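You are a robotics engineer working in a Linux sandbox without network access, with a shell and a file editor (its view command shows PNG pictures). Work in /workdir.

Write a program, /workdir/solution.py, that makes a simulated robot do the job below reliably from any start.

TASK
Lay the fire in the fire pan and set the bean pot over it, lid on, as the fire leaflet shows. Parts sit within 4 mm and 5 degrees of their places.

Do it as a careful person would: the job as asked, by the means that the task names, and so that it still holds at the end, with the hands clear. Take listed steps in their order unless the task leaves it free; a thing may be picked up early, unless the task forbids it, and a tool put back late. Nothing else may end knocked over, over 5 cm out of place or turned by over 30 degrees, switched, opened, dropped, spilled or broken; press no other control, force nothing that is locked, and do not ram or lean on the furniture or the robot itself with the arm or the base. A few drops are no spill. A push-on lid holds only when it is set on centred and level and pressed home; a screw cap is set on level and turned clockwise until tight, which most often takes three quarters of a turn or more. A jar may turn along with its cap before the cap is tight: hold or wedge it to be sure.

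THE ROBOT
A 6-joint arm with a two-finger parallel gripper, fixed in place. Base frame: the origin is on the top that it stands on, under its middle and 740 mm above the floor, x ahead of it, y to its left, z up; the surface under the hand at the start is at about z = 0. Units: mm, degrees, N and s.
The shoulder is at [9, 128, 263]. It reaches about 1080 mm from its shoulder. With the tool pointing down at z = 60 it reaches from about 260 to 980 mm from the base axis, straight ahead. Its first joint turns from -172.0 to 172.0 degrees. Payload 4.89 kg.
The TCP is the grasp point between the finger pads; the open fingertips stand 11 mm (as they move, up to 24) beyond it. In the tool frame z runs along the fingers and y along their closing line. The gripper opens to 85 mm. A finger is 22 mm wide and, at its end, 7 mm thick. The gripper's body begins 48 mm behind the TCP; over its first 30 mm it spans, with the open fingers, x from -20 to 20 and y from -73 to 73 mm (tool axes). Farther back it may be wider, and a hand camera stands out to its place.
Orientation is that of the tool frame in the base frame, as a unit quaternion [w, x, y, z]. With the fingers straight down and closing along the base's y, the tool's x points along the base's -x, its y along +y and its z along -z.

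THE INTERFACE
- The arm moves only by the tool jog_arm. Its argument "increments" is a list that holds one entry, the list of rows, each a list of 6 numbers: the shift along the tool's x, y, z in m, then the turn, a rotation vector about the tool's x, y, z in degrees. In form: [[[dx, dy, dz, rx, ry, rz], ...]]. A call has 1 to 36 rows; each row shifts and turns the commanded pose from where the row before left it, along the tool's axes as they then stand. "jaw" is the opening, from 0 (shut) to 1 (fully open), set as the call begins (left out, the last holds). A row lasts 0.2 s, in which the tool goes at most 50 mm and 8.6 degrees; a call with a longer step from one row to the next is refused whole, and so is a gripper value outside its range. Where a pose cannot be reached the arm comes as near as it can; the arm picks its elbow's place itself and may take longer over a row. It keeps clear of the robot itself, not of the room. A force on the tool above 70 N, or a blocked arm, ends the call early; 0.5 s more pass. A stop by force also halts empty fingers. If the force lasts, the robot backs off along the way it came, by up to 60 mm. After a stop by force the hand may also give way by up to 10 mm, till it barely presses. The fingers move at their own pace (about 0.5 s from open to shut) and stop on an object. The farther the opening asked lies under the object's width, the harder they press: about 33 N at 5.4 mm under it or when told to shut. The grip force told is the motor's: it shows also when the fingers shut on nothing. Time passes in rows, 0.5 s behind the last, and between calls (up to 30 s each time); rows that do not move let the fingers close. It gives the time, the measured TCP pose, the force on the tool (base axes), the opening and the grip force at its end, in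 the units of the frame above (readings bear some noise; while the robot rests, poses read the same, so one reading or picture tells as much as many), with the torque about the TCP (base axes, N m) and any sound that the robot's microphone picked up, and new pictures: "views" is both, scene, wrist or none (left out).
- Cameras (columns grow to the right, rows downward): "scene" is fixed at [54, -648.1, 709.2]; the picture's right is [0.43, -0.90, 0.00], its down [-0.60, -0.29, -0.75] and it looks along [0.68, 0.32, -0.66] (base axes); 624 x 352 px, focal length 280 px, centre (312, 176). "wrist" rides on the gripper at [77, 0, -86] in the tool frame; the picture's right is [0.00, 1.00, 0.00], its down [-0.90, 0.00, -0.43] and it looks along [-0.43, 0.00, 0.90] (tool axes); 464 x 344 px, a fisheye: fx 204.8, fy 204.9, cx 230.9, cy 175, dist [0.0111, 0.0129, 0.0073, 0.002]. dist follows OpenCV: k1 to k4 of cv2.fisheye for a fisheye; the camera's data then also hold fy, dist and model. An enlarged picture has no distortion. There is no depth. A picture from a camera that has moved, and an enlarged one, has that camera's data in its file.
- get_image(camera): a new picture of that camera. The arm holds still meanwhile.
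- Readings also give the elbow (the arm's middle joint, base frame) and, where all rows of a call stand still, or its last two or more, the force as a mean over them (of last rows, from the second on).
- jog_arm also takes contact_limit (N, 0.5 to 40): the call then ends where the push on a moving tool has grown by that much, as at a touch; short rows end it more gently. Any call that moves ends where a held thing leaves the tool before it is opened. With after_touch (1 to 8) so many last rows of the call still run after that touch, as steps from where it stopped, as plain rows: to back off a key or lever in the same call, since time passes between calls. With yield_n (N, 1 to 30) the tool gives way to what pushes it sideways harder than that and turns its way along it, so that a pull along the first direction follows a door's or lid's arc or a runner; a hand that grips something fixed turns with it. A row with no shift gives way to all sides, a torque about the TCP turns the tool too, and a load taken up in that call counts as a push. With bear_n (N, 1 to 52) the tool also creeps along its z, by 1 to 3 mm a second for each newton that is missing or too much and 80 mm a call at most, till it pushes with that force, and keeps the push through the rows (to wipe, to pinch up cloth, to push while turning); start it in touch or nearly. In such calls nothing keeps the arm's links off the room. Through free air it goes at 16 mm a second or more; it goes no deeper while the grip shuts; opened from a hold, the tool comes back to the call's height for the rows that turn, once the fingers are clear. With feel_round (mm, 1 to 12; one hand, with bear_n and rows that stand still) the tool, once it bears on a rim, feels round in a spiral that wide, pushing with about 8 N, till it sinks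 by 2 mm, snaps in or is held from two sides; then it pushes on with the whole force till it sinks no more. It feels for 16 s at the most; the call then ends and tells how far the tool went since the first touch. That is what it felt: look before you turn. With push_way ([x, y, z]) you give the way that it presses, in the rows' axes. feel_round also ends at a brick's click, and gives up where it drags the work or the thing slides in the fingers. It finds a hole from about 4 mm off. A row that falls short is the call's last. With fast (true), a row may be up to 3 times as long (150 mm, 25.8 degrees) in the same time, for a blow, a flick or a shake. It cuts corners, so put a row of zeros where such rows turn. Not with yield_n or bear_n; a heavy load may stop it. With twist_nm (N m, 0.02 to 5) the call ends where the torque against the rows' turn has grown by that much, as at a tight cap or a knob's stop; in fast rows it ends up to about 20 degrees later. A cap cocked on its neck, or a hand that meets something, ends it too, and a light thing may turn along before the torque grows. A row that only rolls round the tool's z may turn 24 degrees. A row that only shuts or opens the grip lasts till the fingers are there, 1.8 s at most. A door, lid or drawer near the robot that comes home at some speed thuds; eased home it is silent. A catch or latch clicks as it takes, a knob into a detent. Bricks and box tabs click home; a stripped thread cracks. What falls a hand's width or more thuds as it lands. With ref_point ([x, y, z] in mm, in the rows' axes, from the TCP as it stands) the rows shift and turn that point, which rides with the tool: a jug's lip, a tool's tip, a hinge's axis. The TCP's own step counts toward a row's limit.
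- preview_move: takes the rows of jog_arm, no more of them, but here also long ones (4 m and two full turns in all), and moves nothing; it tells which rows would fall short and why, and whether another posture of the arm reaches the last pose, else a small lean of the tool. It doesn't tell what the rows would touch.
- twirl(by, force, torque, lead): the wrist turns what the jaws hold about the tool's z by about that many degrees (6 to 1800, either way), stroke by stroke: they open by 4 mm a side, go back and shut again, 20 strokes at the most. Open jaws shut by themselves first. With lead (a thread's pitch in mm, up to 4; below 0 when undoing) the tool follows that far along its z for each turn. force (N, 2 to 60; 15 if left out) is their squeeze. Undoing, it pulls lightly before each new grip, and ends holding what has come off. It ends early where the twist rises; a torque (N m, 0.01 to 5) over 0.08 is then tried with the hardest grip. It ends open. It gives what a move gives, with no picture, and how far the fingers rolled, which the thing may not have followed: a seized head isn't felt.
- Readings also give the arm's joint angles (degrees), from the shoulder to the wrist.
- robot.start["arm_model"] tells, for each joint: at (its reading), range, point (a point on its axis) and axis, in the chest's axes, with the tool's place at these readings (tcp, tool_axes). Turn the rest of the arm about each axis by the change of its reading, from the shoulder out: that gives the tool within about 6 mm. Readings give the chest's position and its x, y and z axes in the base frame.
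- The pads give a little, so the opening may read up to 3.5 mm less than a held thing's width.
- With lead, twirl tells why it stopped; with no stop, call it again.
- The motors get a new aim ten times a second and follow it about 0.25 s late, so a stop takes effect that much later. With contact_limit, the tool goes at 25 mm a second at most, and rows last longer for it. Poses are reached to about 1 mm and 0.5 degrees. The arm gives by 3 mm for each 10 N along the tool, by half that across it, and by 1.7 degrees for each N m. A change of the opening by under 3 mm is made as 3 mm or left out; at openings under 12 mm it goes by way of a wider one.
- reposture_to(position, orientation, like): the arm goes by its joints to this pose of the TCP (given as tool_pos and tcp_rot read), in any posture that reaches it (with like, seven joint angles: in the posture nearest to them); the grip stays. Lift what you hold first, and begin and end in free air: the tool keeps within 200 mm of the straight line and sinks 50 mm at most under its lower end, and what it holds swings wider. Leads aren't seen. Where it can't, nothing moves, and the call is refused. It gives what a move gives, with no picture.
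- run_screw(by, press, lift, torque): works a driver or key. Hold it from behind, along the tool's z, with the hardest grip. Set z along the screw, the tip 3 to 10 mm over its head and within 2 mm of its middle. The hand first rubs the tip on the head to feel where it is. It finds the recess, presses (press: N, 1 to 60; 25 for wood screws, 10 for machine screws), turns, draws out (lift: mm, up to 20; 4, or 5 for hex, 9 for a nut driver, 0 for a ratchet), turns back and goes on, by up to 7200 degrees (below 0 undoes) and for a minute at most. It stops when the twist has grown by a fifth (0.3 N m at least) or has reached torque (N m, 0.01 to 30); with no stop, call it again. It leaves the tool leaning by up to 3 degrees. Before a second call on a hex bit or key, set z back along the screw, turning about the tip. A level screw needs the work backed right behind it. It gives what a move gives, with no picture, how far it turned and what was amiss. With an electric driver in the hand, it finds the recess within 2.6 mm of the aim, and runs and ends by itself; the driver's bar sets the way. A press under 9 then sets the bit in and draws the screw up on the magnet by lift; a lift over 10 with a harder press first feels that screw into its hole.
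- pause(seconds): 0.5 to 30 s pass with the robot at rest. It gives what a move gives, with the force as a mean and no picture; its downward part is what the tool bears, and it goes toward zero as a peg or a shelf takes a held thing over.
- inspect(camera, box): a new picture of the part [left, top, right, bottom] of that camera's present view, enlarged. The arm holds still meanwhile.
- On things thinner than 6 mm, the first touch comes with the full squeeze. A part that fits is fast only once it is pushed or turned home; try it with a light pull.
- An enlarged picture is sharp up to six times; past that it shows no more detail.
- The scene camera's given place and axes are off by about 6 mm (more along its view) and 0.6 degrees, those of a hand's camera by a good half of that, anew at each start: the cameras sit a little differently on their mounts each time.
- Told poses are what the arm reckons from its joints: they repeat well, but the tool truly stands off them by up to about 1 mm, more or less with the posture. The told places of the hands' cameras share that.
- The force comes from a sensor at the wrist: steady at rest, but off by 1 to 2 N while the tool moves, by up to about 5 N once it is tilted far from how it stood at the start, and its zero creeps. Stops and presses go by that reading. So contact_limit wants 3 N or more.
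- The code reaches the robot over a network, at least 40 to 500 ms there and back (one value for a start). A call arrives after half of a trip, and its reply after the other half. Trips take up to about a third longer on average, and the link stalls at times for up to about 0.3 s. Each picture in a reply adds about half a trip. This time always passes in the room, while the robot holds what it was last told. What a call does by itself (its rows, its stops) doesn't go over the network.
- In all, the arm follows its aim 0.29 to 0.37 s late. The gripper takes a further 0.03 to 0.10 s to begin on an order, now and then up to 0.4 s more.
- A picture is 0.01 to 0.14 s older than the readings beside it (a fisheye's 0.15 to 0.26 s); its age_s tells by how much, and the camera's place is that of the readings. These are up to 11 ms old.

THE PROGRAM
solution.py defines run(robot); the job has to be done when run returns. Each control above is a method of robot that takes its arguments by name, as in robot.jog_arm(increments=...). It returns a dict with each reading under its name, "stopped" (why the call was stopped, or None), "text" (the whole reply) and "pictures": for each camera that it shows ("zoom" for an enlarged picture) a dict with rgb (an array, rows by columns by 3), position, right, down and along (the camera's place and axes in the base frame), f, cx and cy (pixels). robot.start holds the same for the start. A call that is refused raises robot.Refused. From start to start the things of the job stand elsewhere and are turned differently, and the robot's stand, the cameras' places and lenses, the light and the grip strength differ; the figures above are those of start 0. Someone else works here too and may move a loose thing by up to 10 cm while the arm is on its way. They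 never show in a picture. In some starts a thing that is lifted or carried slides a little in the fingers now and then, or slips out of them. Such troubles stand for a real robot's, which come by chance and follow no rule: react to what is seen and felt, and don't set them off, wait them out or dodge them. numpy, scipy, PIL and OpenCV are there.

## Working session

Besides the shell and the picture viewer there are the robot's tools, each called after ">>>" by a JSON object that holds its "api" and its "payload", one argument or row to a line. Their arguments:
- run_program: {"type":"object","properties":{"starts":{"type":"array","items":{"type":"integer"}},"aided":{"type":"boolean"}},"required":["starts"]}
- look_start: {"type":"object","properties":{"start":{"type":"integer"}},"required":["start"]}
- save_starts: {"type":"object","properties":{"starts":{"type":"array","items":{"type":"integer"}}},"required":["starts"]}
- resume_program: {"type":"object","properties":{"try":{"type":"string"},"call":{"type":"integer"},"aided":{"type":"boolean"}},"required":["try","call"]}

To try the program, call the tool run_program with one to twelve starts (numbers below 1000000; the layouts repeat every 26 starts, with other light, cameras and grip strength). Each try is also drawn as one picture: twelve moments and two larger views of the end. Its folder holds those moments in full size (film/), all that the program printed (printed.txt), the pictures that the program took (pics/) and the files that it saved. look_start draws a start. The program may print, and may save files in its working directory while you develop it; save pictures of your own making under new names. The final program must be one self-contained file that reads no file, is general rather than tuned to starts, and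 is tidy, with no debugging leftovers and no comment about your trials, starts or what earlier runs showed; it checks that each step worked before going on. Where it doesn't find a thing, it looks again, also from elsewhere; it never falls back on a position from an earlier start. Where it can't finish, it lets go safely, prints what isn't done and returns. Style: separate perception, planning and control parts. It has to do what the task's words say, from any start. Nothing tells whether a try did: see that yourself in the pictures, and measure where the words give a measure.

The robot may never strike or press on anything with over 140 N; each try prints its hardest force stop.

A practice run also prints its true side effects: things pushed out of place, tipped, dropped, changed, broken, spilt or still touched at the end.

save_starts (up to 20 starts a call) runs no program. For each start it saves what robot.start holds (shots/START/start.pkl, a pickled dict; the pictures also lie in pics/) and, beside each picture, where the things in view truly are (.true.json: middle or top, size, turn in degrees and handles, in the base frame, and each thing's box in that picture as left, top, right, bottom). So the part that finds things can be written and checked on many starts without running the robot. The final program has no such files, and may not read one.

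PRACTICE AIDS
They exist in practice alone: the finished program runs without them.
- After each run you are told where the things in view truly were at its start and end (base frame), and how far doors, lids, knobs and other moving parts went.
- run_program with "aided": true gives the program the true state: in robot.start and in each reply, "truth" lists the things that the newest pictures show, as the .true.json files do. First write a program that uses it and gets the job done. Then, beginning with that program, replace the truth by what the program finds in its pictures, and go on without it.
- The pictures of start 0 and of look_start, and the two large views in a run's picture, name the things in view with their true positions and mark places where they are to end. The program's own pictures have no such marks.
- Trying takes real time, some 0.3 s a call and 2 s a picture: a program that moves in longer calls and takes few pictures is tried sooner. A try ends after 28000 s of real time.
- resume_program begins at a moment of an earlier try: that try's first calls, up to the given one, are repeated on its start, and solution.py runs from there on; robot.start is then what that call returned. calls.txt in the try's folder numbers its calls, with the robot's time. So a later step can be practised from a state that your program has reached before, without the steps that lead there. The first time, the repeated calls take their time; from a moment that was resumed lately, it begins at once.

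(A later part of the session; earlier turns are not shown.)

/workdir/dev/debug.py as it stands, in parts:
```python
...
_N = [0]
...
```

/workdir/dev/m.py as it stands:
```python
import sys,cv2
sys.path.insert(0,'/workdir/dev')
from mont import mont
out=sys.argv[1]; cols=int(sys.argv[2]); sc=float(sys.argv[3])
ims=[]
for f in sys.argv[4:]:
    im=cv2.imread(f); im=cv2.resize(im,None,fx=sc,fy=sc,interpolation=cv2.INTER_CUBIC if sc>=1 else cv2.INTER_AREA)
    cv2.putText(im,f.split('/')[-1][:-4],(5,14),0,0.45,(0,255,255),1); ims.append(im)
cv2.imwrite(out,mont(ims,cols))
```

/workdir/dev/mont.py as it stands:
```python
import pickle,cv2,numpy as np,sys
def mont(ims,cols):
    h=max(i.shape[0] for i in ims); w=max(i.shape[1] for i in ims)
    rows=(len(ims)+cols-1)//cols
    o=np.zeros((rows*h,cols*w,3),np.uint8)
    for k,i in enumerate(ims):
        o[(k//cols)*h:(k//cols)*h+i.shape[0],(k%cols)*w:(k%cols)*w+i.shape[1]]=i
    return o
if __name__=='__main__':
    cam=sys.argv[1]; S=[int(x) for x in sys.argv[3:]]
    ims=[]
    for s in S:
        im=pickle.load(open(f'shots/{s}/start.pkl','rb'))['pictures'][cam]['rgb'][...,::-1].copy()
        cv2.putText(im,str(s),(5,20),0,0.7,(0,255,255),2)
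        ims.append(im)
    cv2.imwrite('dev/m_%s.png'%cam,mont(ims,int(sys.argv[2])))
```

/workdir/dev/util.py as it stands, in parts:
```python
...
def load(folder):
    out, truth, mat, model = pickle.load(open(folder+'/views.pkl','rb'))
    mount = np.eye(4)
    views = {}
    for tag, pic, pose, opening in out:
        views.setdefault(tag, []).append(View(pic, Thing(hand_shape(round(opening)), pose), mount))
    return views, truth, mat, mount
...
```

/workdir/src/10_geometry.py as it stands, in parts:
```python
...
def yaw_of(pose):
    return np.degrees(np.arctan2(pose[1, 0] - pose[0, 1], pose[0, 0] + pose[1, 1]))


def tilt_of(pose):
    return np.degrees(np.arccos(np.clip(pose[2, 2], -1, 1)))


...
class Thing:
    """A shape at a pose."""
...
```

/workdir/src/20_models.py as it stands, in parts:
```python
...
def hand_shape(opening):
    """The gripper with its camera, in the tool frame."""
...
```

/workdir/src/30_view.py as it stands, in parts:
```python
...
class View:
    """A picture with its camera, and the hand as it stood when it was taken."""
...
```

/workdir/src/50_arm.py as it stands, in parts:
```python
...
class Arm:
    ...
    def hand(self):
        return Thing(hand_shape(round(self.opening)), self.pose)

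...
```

```bash
cd /workdir/runs/016_start3; cat > ../../dev/log.sh <<'EOF'
cut -c1-${W:-200} $1/printed.txt | sed 's/stopped in row.*/STOP/'
EOF
sh ../../dev/log.sh . | grep -n -E "TROUBLE|LAID|REPLY|update" | cut -c1-150; sh ../../dev/log.sh . | sed -n '/== the pot ring/,/== the lid/p'; python ../../dev/m.py /tmp/a.jpg 4 0.5 $(ls d*.jpg | tail -12)
```

```text
2:  update: [('grate', 800, 142, 12), ('ring', 280, 123, 19), ('pot', 951, 132, 12), ('lid', 265, -55, 11), ('stick', 791, 9, 21), ('stick', 791, -89,
15:  [5] LAID the grate off [-0.05  0.45  0.15] yaw -0.0 tilt 0.0
28:  [10] LAID the fire starter off [ 0.18 -0.31  0.21] yaw -0.4 tilt 0.0
41:  [15] LAID a stick of layer 1 off [0.74 0.23 0.36] yaw -0.6 tilt 0.0
53:  [20] LAID a stick of layer 1 off [0.94 0.01 0.17] yaw -0.6 tilt 0.0
65:  [25] LAID a stick of layer 2 off [ 0.35 -1.23  0.33] yaw -0.5 tilt 0.0
77:  [30] LAID a stick of layer 2 off [-0.19 -1.28  0.39] yaw -0.3 tilt 0.0
89:  [35] LAID a stick of layer 3 off [-0.22 -0.24  0.34] yaw -0.8 tilt 0.0
101:  [40] LAID a stick of layer 3 off [-1.59  0.78  0.22] yaw -1.8 tilt 0.0
113:  [45] LAID a stick of layer 4 off [ 0.13 -1.19  0.67] yaw 1.4 tilt 0.1
125:  [50] LAID a stick of layer 4 off [0.71 0.1  0.07] yaw 0.5 tilt 0.0
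137:  [55] LAID a leg off [1.23 0.15 0.18] yaw 0.0 tilt 0.1
149:  [60] LAID a leg off [ 1.16 -0.2   0.15] yaw 0.0 tilt 0.1
161:  [65] LAID a leg off [ 0.93 -0.72  0.11] yaw -0.0 tilt 0.0
173:  [70] LAID a leg off [ 1.5  -0.59  0.11] yaw 0.0 tilt 0.0
180:    REPLY d in row 3: the held thing left the tool; the commanded pose is now the measured one
182:TROUBLE the pot ring it did not lift
184:  update: [('pot', 951, 132, 12), ('lid', 265, -55, 11)]
185:  update: [('pot', 951, 132, 12), ('lid', 265, -55, 11)]
186:  update: [('pot', 951, 132, 12), ('lid', 265, -55, 11)]
187:  update: [('pot', 951, 132, 12), ('lid', 265, -55, 11), ('ring', 290, 114, 21)]
200:  [77] LAID the pot ring off [-0.09 -1.22  0.31] yaw 0.1 tilt 0.0
213:  [82] LAID the bean pot off [ 0.84 -1.29  2.4 ] yaw -1.4 tilt 0.2
226:  [87] LAID the lid off [ 3.23 -4.8   1.77] yaw 0.0 tilt 0.2
== the pot ring t=348.9 cpu=36: [279.78 122.62  19.35] yaw 0.0 tilt 0.3 grip at [ 6.64 42.   28.69] lean 24 open 32 joints [365.51 144.2    5.02]
    jog 5 {'jaw': 0.3764705882352941} ok=True t=351.5 at [394.   -7.  195.1] err [ 0.47 -1.48  0.77] [-0.22  0.16 -0.52] w=31.5 F=[ 1.5  0.6 -0.1] M=[-0.07, 0.24, 0.07] 
  [71] confirm ring True [280.04 123.02  19.76] yaw 0.1 tilt 0.2 sup [0.91]
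  [72] confirm ring True [280.73 122.33  21.19] yaw 0.0 tilt 0.2 sup [0.91, 0.93]
    jog 10 {'contact_limit': 6.0} ok=True t=357.3 at [287.9 163.6  50.8] err [-0.77 -1.66  1.57] [ 0.19  0.49 -0.56] w=31.5 F=[ 2.  -0.2 -0.2] M=[0.04, 0.27, 0.02] 
    jog 1 {'jaw': 0.0} ok=True t=358.6 at [288.  163.9  52.2] err [-0.67 -1.36  2.97] [ 0.06  0.49 -0.48] w=14.7 F=[1.2  0.31 3.39] M=[0.05, 0.27, -0.07] 
    REPLY d in row 3: the held thing left the tool; the commanded pose is now the measured one
    jog 3 {} ok=False t=359.9 at [287.3 164.   76. ] err [-1.37 -1.26  1.77] [ 0.08  0.49 -0.59] w=0.0 F=[ 0.7  0.1 -1. ] M=[-0.01, 0.19, 0.04] STOP
TROUBLE the pot ring it did not lift
    jog 5 {'jaw': 1.0} ok=True t=362.6 at [322.3  73.6 292.7] err [-0.66  0.1   0.02] [ 0.   -0.11 -0.1 ] w=85.0 F=[ 0.8  0.3 -0.1] M=[-0.04, 0.13, -0.01] 
  update: [('pot', 951, 132, 12), ('lid', 265, -55, 11)]
  update: [('pot', 951, 132, 12), ('lid', 265, -55, 11)]
  update: [('pot', 951, 132, 12), ('lid', 265, -55, 11)]
  update: [('pot', 951, 132, 12), ('lid', 265, -55, 11), ('ring', 290, 114, 21)]
== the pot ring t=396.1 cpu=45: [289.57 114.12  21.21] yaw 14.3 tilt 0.1 grip at [ 6.64 42.   20.69] lean 24 open 32 joints [368.17 143.96  -5.84]
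    jog 12 {'jaw': 0.3764705882352941} ok=True t=401.7 at [429.9  16.4 196. ] err [-1.01 -0.53 -0.01] [-0.08 -0.36  0.02] w=31.5 F=[ 1.2  0.  -0.3] M=[-0.01, 0.22, 0.01] 
  [73] confirm ring True [289.79 114.75  21.15] yaw 14.2 tilt 0.1 sup [0.92]
  [74] confirm ring True [290.01 114.73  21.26] yaw 14.2 tilt 0.1 sup [0.91, 0.94]
    jog 10 {'contact_limit': 6.0} ok=True t=407.4 at [286.2 156.5  41.9] err [ 0.03 -0.54 -0.24] [ 0.15 -0.13  0.08] w=31.5 F=[ 0.7  0.2 -0.5] M=[-0.06, 0.15, 0.02] 
    jog 1 {'jaw': 0.0} ok=True t=408.6 at [286.1 156.6  42. ] err [-0.07 -0.44 -0.14] [-0.08 -0.04  0.03] w=17.9 F=[0.63 0.3  0.53] M=[-0.01, 0.13, -0.03] 
  inhand ring share 0.94 shift [-0.64 -0.05  0.1 ] rot [ 0.08  0.1  -0.14] world [597.51 111.59 168.38] yaw 0.5 tilt 0.2
  [75] drift [-1.21  0.18]
  inhand ring share 0.94 shift [-0.26 -0.31 -0.16] rot [ 0.23  0.11 -0.12] world [594.51 111.48 153.72] yaw -0.0 tilt 0.3
  [76] drift [-1.53 -0.32]
    jog 18 {'contact_limit': 4.0} ok=False t=421.2 at [601.5 153.1 147. ] err [-0.35 -0.23  5.14] [ 0.06  0.   -0.09] w=17.9 F=[ 1.1  0.  -3.6] M=[0.24, 0.26, 0.06] STOP
    jog 1 {'jaw': 0.3764705882352941} ok=True t=422.3 at [601.6 153.2 147. ] err [-0.21 -0.12 -0.  ] [ 0.06  0.   -0.09] w=31.5 F=[ 1.03  0.33 -1.14] M=[-0.06, 0.18, 0.07] 
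  [77] LAID the pot ring off [-0.09 -1.22  0.31] yaw 0.1 tilt 0.0
== the bean pot t=423.9 cpu=47: [950.72 131.59  11.53] yaw 90.3 tilt 0.1 grip at [-41.57  24.    62.25] lean 0 open 17 joints [871.05  42.15  26.73]
    jog 8 {'jaw': 0.2} ok=True t=426.8 at [930.   15.3 200.9] err [-0.13 -0.4  -0.33] [ 0.2   0.17 -0.  ] w=16.8 F=[ 0.4 -0.1 -0.6] M=[0.01, 0.06, -0.03] 
  [78] confirm pot True [951.12 131.78  12.15] yaw 90.1 tilt 0.2 sup [0.9]
  [79] confirm pot True [951.1  131.79  12.09] yaw 90.2 tilt 0.3 sup [0.9, 0.93]
    jog 10 {'contact_limit': 6.0} ok=True t=431.6 at [926.5  89.7  74.4] err [-0.56 -0.29  0.23] [-0.06  0.08  0.2 ] w=16.8 F=[0.2 0.1 0.3] M=[-0.03, 0.06, 0.02] 
    jog 1 {'jaw': 0.0} ok=True t=432.9 at [926.8  90.5  75.1] err [-0.26  0.51  0.93] [-0.93 -0.05 -0.27] w=4.8 F=[0.39 1.68 1.61] M=[0.53, -0.07, 0.03] 
  inhand pot share 0.73 shift [-0.26 -0.4   7.96] rot [ 0.19  0.7  -0.27] world [595.62 111.51 148.3 ] yaw -179.6 tilt 0.5
  [80] drift [-0.33  1.51]
  inhand pot share 0.75 shift [ 0.13 -0.39  7.92] rot [ 0.13  1.01 -0.18] world [593.96 111.07 141.89] yaw 179.8 tilt 1.0
  [81] drift [-0.59  1.33]
    jog 9 {'contact_limit': 4.0} ok=False t=443.2 at [636.   86.7 201. ] err [-0.02 -0.51  7.18] [ 0.01 -0.21  0.1 ] w=4.4 F=[ 0.6 -0.2 -2.6] M=[-0.02, 0.0, -0.01] STOP
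    jog 1 {'jaw': 0.2} ok=True t=444.3 at [636.   86.7 201.1] err [-0.02 -0.5   0.1 ] [-0.04 -0.15  0.1 ] w=16.8 F=[ 0.43 -0.21 -0.3 ] M=[0.09, 0.09, -0.02] 
  [82] LAID the bean pot off [ 0.84 -1.29  2.4 ] yaw -1.4 tilt 0.2
== the lid t=445.8 cpu=49: [264.85 -55.08  11.19] yaw 0.0 tilt 0.2 grip at [ 7.02 -4.05 44.47] lean 30 open 41 joints [338.82 147.66 -12.  ]
```

View /tmp/a.jpg

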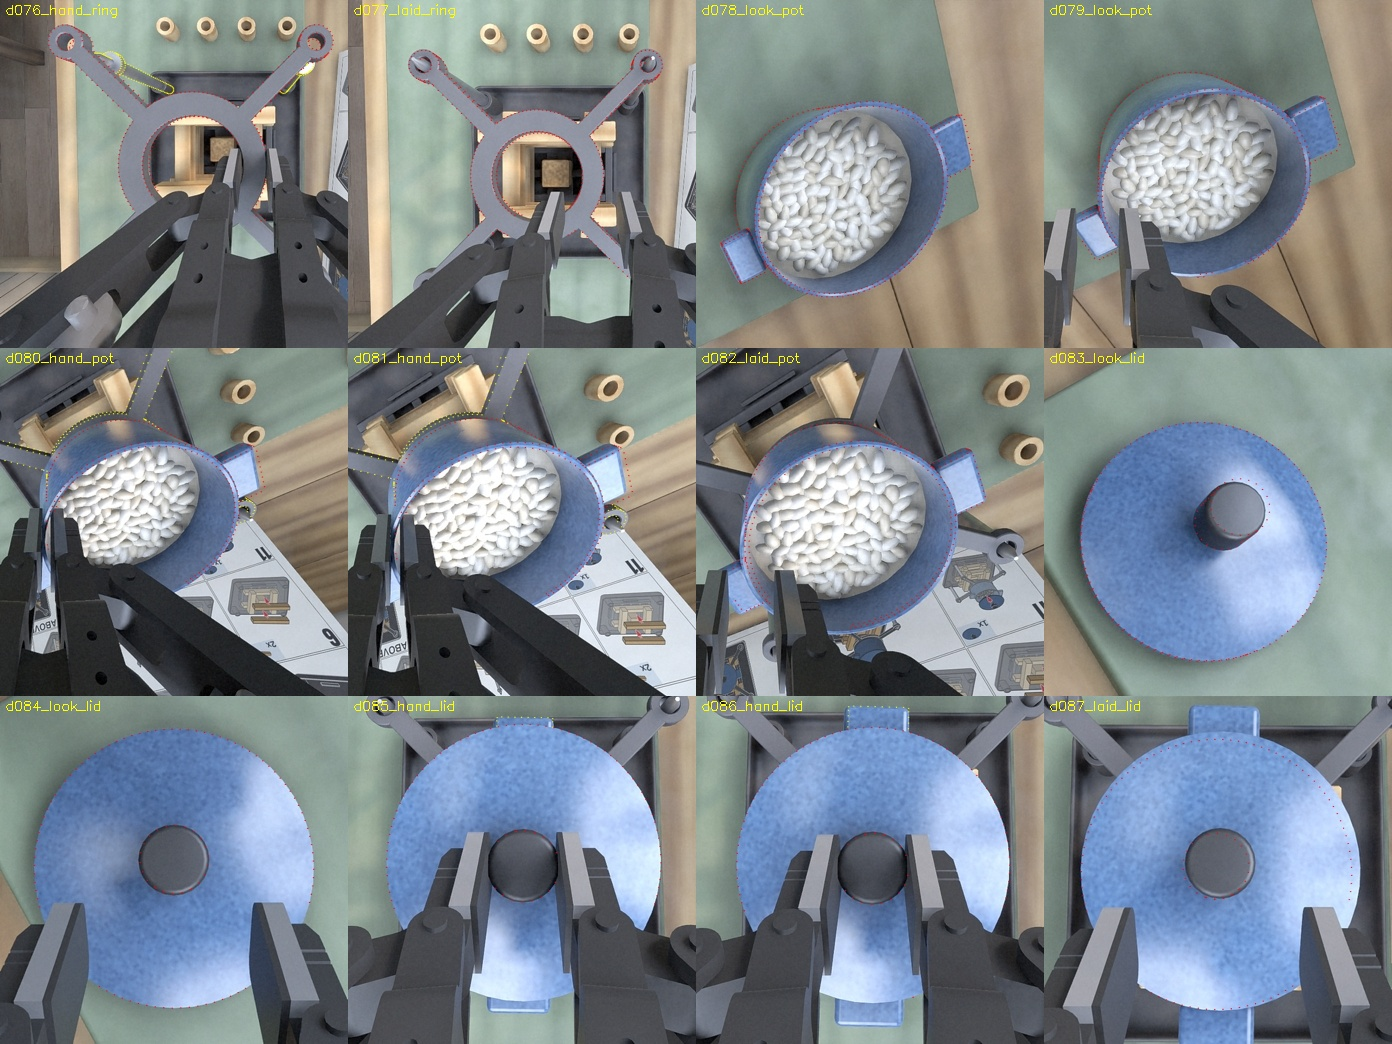

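View /workdir/runs/016_start3/film.png

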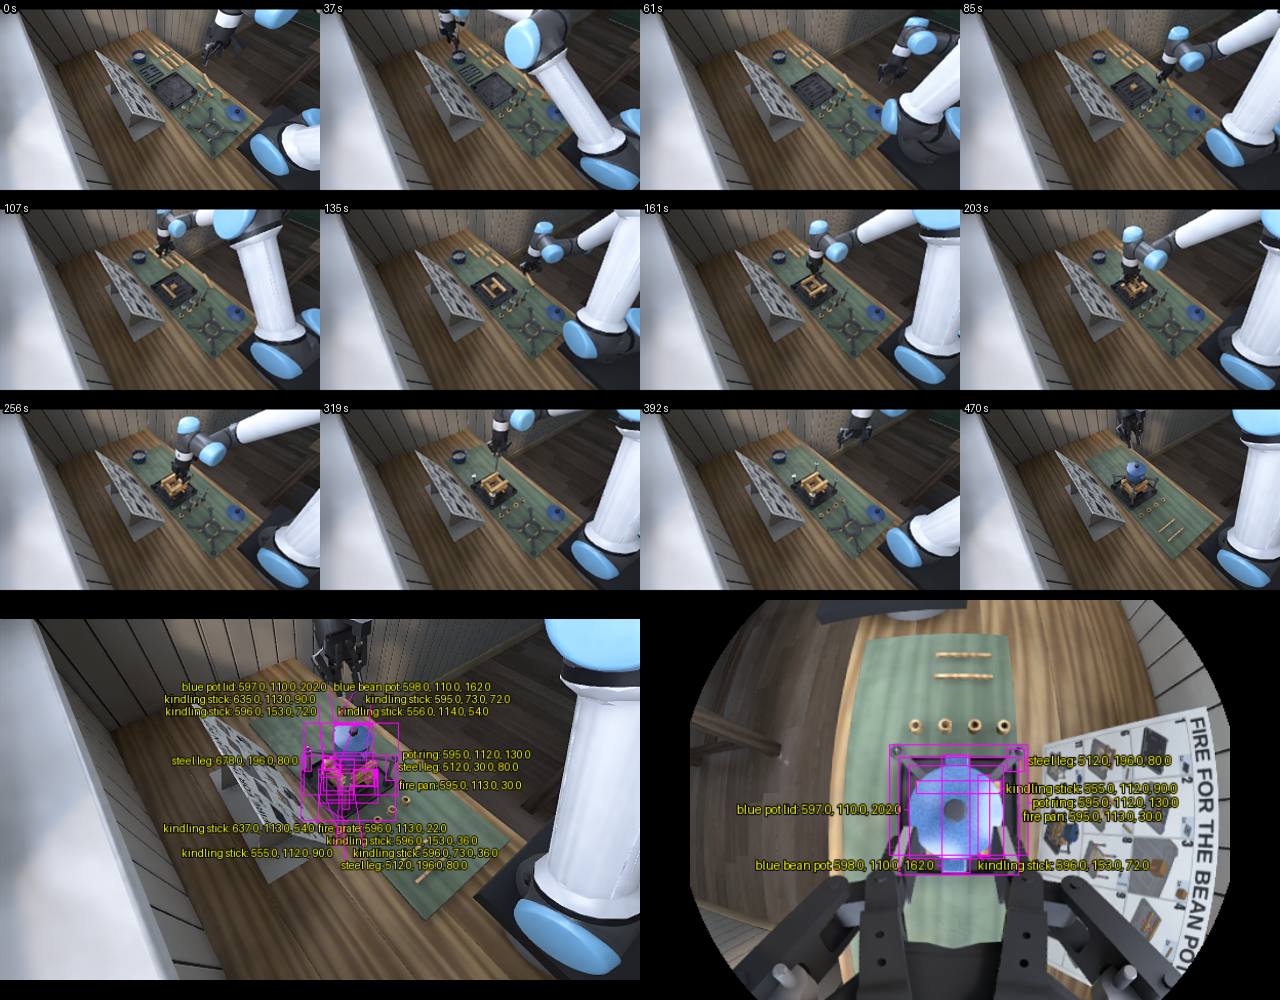

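```bash
cd /workdir; cat >> dev/debug.py <<'EOF'

# ---- recording for offline replay
import io
_RECORDS, _VIEWS = [], []
_NAMES = {id(v): k for k, v in list(globals().items()) if isinstance(v, Shape)}
class _Pickler(pickle.Pickler):
    def persistent_id(self, obj):
        if isinstance(obj, View):
            meta = {k: v for k, v in obj.picture.items() if k != 'rgb'}
            opening = next(o for o in range(0, 86) if hand_shape(o) is obj.hand.shape) if not hasattr(obj, '_o') else obj._o
            obj._o = opening
            return ('view', meta, opening, obj.hand.pose.copy(), obj.mount.copy())
        if isinstance(obj, Shape):
            return ('shape', _NAMES[id(obj)])
        if isinstance(obj, (Scene, Thing, Step, Grip, Planner, Kinematics)):
            self.keep.append(obj)
        return None
    def reducer_override(self, obj):
        if isinstance(obj, type) and obj.__name__ in globals() and globals()[obj.__name__] is obj and obj.__module__ == Thing.__module__:
            return eval, (f"__import__('lib').{obj.__name__}",)
        return NotImplemented
def _record(owner, name):
    inner = getattr(owner, name) if owner else globals()[name]
    def outer(*a, **k):
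        buf = io.BytesIO(); p = _Pickler(buf); p.keep = []
        try:
            p.dump((a, k)); _RECORDS.append((name, _N[0], buf.getvalue()))
        except Exception as e: print('record failed', name, e)
        return inner(*a, **k)
    if owner: setattr(owner, name, outer)
    else: globals()[name] = outer
for _o, _n in ((Scene, 'update'), (Scene, 'confirm'), (Scene, 'drift'), (Scene, 'check'), (Scene, 'review'), (Scene, 'rummage'), (None, 'find_in_hand'), (None, 'calibrate'), (Planner, 'route'), (Planner, 'grip'), (Planner, 'placing')):
    if hasattr(_o, _n) if _o else _n in globals(): _record(_o, _n)
_run = run
def run(robot):
    try: _run(robot)
    finally:
        pickle.dump(_RECORDS, open('records.pkl', 'wb'))
EOF
cat >> dev/util.py <<'EOF'
import io
class Replay:
    def __init__(self, folder):
        self.folder = folder
        self.records = pickle.load(open(folder+'/records.pkl','rb'))
        self.pics = [(json.load(open(f)), f[:-5]+'.png') for f in sorted(glob.glob(folder+'/pics/*.json')) if 'true' not in f]
    def find(self, name):
        return [i for i, r in enumerate(self.records) if r[0] == name]
    def get(self, i):
        outer = self; cache = {}
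        class U(pickle.Unpickler):
            def persistent_load(self, pid):
                if pid[0] == 'shape': return getattr(lib, pid[1])
                _, meta, opening, pose, mount = pid
                def cost(j):
                    j = j.get('camera', j)
                    return np.abs(np.subtract(j['position'], meta['position'])).sum() + abs(j['cx']-meta['cx']) + abs(j['f']-meta['f']) + np.abs(np.subtract(j['along'], meta['along'])).sum()*10 + 10*abs(j.get('age_s',0)-meta.get('age_s',0))
                f = min(outer.pics, key=lambda p: cost(p[0]))[1]
                if f not in cache:
                    cache[f] = View(dict(meta, rgb=cv2.imread(f)[..., ::-1].copy()), Thing(hand_shape(opening), pose), mount); cache[f].file = f
                return cache[f]
        return U(io.BytesIO(self.records[i][2])).load()
def pp(pose): return f"{pose[:3,3]} yaw {yaw_of(pose):.1f} tilt {tilt_of(pose):.1f}"
EOF
cat runs/016_start3/pics/002_zoom.json; ls /workdir /tmp/*.png /tmp/*.jpg 2>/dev/null | tr '\n' ' '; ls runs/00[4-9]*/ runs/01[01]*/ | tr '\n' ' '; du -sh runs; df -h . | tail -1
```

```text
{"position": [264.3, 37.4, 409.8], "right": [-0.0308, 0.9995, 0.0027], "down": [0.8998, 0.0265, 0.4355], "along": [0.4353, 0.0158, -0.9002], "f": 248.5, "cx": 231.6, "cy": 339.9, "age_s": 0.163}/tmp/a.jpg  /workdir: dev pics runs shots solution.py src start0 runs/004_start3/: calls.txt film film.png pics printed.txt solution.py  runs/005_start3/: calls.txt film film.png pics printed.txt solution.py  runs/006_start3/: calls.txt film film.png pics printed.txt solution.py  runs/007_start3/: calls.txt film film.png pics printed.txt solution.py  runs/008_start4/: calls.txt film film.png pics printed.txt solution.py  runs/009_start4/: calls.txt film film.png pics printed.txt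 solution.py  runs/010_start4/: calls.txt film film.png pics printed.txt reach.pkl solution.py  runs/011_start3/: calls.txt film film.png pics printed.txt solution.py views.pkl  runs/011_start5/: calls.txt film film.png pics printed.txt solution.py views.pkl 277M	runs
/dev/vda        252G  1.8G   80G   3% /
```

```bash
cd /workdir; ls runs/00[4-7]_start3/pics runs/002_start1/pics | grep -v json | tr '\n' ' '; python dev/m.py /tmp/a.jpg 6 0.45 $(ls runs/00[4-5]_start3/pics/*zoom.png | head -18)
```

```text
runs/002_start1/pics: 000_scene.png 000_wrist.png  runs/004_start3/pics: 000_scene.png 000_wrist.png 001_wrist.png 002_wrist.png 003_zoom.png 005_zoom.png 006_zoom.png 007_zoom.png  runs/005_start3/pics: 000_scene.png 000_wrist.png 002_wrist.png 004_zoom.png 005_zoom.png 006_zoom.png 007_zoom.png 008_zoom.png 009_zoom.png 010_zoom.png 011_zoom.png 012_zoom.png 013_zoom.png 014_zoom.png 015_zoom.png 016_zoom.png 017_zoom.png 018_zoom.png 019_zoom.png 020_zoom.png 021_zoom.png 022_zoom.png 023_zoom.png  runs/006_start3/pics: 000_scene.png 000_wrist.png 002_wrist.png 003_zoom.png 005_zoom.png 006_zoom.png 007_zoom.png 008_zoom.png 009_zoom.png 010_zoom.png 011_zoom.png 012_zoom.png 013_wrist.png 014_zoom.png 015_zoom.png 016_zoom.png 017_zoom.png 018_zoom.png 019_zoom.png 021_zoom.png 022_zoom.png 023_zoom.png  runs/007_start3/pics: 000_scene.png 000_wrist.png 002_zoom.png 005_zoom.png 007_zoom.png 010_zoom.png 012_zoom.png 015_zoom.png 017_zoom.png 021_zoom.png 024_zoom.png 027_zoom.png 030_zoom.png 032_zoom.png 034_zoom.png 037_zoom.png 
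```

View /tmp/a.jpg

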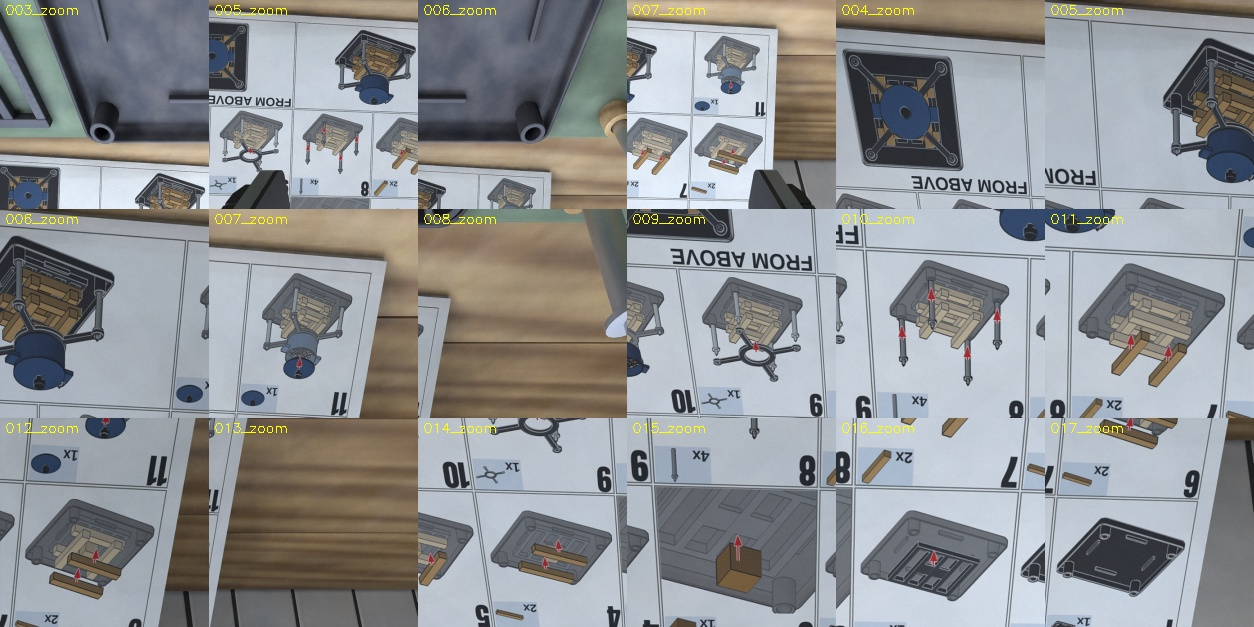

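```bash
cd /workdir; python -c "
import cv2,numpy as np
f='runs/005_start3/pics/%03d_zoom.png'
def g(n,box): 
    im=cv2.imread(f%n); im=im[box[1]:box[3],box[0]:box[2]][::-1,::-1]; im=(255*(im/255.)**0.7).astype(np.uint8); return cv2.resize(im,(500,440),interpolation=cv2.INTER_CUBIC)
cv2.imwrite('/tmp/a.jpg',np.vstack([np.hstack([g(4,(0,80,330,400)),g(6,(0,50,330,420)),g(16,(30,170,410,440))]),np.hstack([g(14,(120,170,464,400)),g(11,(80,120,440,420)),g(7,(100,130,380,380))])]))"
```

```text
(no output)
```

View /tmp/a.jpg

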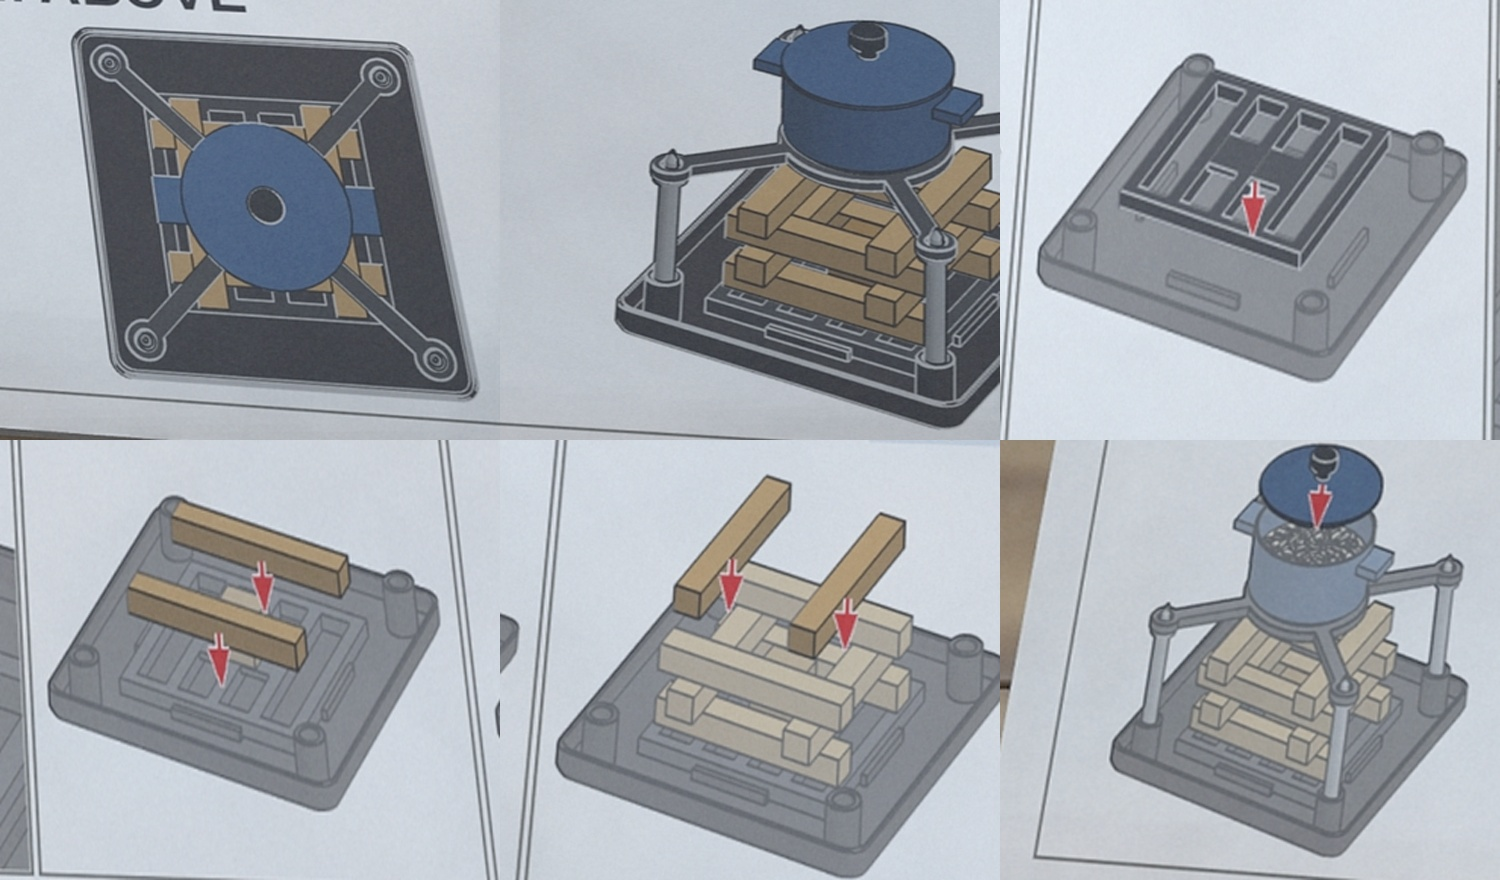

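```bash
cd /workdir/runs/016_start3; python ../../dev/m.py /tmp/a.jpg 2 1 d078* d081* d083* d082*
```

```text
(no output)
```

View /tmp/a.jpg

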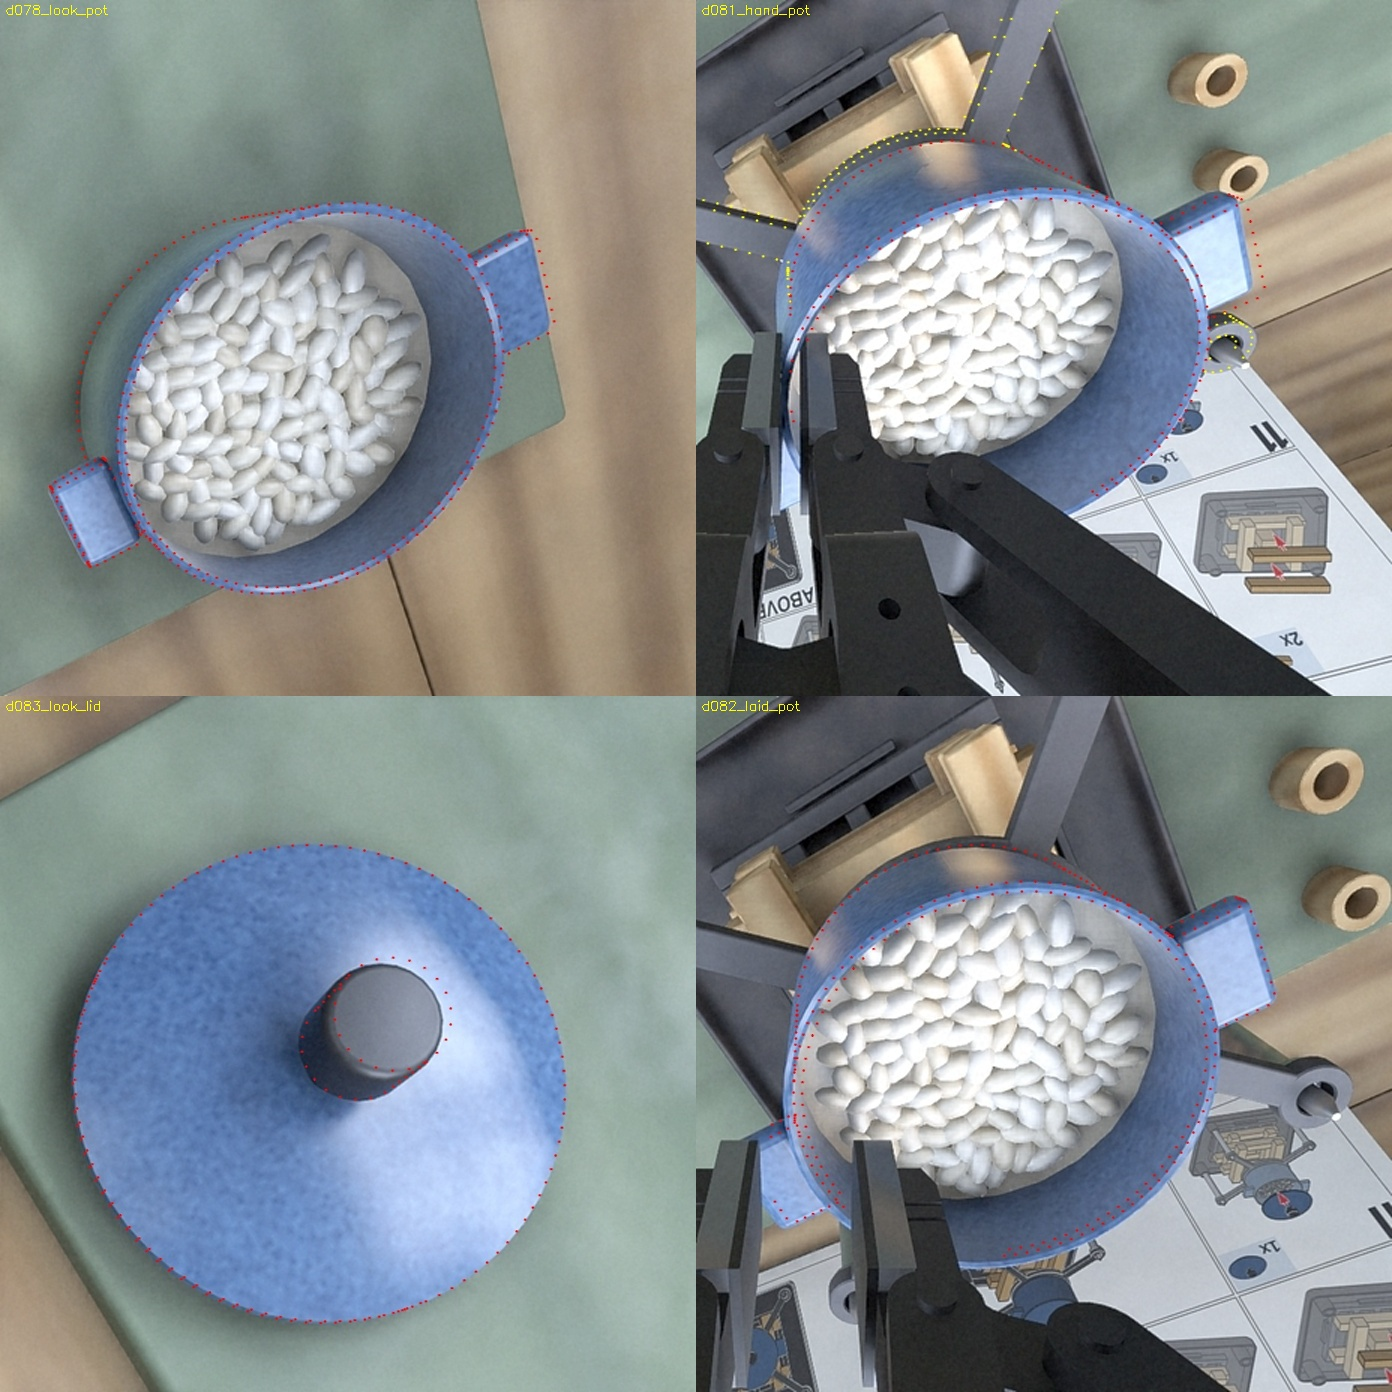

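```bash
cd /workdir/runs/016_start3; W=170 sh ../../dev/log.sh . | sed -n '90,113p'
```

```text
== a stick of layer 3 t=188.8 cpu=29: [947.41   9.03  21.02] yaw -0.1 tilt 0.1 grip at [-0.   0.  18.8] lean 0 open 36 joints [887.18  35.96  -7.97]
  [36] confirm stick True [947.5    9.09  21.15] yaw 0.1 tilt 0.1 sup [0.96]
  [37] confirm stick True [947.53   9.46  20.41] yaw 0.1 tilt 0.1 sup [0.96, 0.94]
    jog 10 {'contact_limit': 6.0} ok=True t=196.7 at [947.6   8.2  37.8] err [ 0.43 -1.46 -1.67] [ 0.14 -0.08  0.36] w=36.1 F=[0.2 0.  0.4] M=[0.0, 0.04, 0.0] 
    jog 1 {'jaw': 0.0} ok=True t=197.8 at [947.7   8.2  38.2] err [ 0.53 -1.46 -1.27] [ 0.14 -0.08  0.36] w=17.9 F=[-0.1  -0.54  0.47] M=[0.13, 0.03, 0.01] 
  inhand stick share 0.81 shift [-0.2  -0.76 -3.78] rot [-0.49 -3.59 -0.83] world [597.5  152.27  98.99] yaw 0.5 tilt 3.5
  [38] drift [0. 0.]
  inhand stick share 0.78 shift [ 0.78 -0.56 -1.5 ] rot [-0.73 -2.23 -0.96] world [594.84 152.94  79.69] yaw 0.1 tilt 1.5
  [39] drift [0. 0.]
    jog 5 {'contact_limit': 4.0} ok=False t=207.1 at [598.1 152.1  90.7] err [2.81 0.3  6.43] [ 0.05 -0.19  0.7 ] w=17.9 F=[ 0.1 -0.3  0.6] M=[0.05, 0.02, 0.0] stopped in
    jog 1 {'jaw': 0.4235294117647059} ok=True t=208.2 at [597.3 152.9  90.9] err [-0.8  0.8  0.2] [0. 0. 0.] w=36.1 F=[ 0.43 -0.22 -0.09] M=[0.05, 0.09, -0.01] 
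  [40] LAID a stick of layer 3 off [-1.59  0.78  0.22] yaw -1.8 tilt 0.0
== a stick of layer 4 t=209.8 cpu=30: [947.14 -39.85  21.16] yaw 0.3 tilt 0.1 grip at [-0.   0.  18.8] lean 0 open 36 joints [887.87  35.64 -11.53]
  [41] confirm stick True [947.56 -40.09  21.16] yaw 0.1 tilt 0.1 sup [0.96]
  [42] confirm stick True [947.58 -39.97  20.94] yaw 0.1 tilt 0.0 sup [0.96, 0.94]
    jog 10 {'contact_limit': 6.0} ok=True t=219.4 at [946.8 -38.1  39.4] err [-0.77  1.88 -2.11] [-0.08  0.46 -0.2 ] w=36.1 F=[0.3 0.1 0.2] M=[-0.01, 0.06, 0.02] 
    jog 1 {'jaw': 0.0} ok=True t=220.6 at [946.8 -38.1  39.5] err [-0.77  1.88 -2.01] [-0.08  0.46 -0.2 ] w=17.9 F=[0.01 0.12 0.42] M=[-0.04, 0.01, 0.0] 
  inhand stick share 0.67 shift [-0.2   0.64  2.54] rot [ 0.18 -2.96  1.04] world [633.91 112.51 110.5 ] yaw 89.3 tilt 3.1
  [43] drift [0. 0.]
  inhand stick share 0.70 shift [0.48 0.68 0.88] rot [ 0.4 -1.8  1.1] world [634.12 111.68 100.87] yaw 90.1 tilt 1.3
  [44] drift [0. 0.]
    jog 5 {'contact_limit': 4.0} ok=False t=230.1 at [635.1 113.4 109.9] err [0.26 0.81 4.02] [-0.08 -0.27 -0.15] w=17.9 F=[ 0.3 -0.1  1.6] M=[0.08, 0.03, 0.0] stopped in
    jog 1 {'jaw': 0.4235294117647059} ok=True t=231.2 at [634.4 112.5 109.7] err [-0.77 -0.11 -0.2 ] [-0.08 -0.27 -0.15] w=36.1 F=[ 0.33 -0.01  0.19] M=[0.01, 0.07, -0.01
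  [45] LAID a stick of layer 4 off [ 0.13 -1.19  0.67] yaw 1.4 tilt 0.1
```

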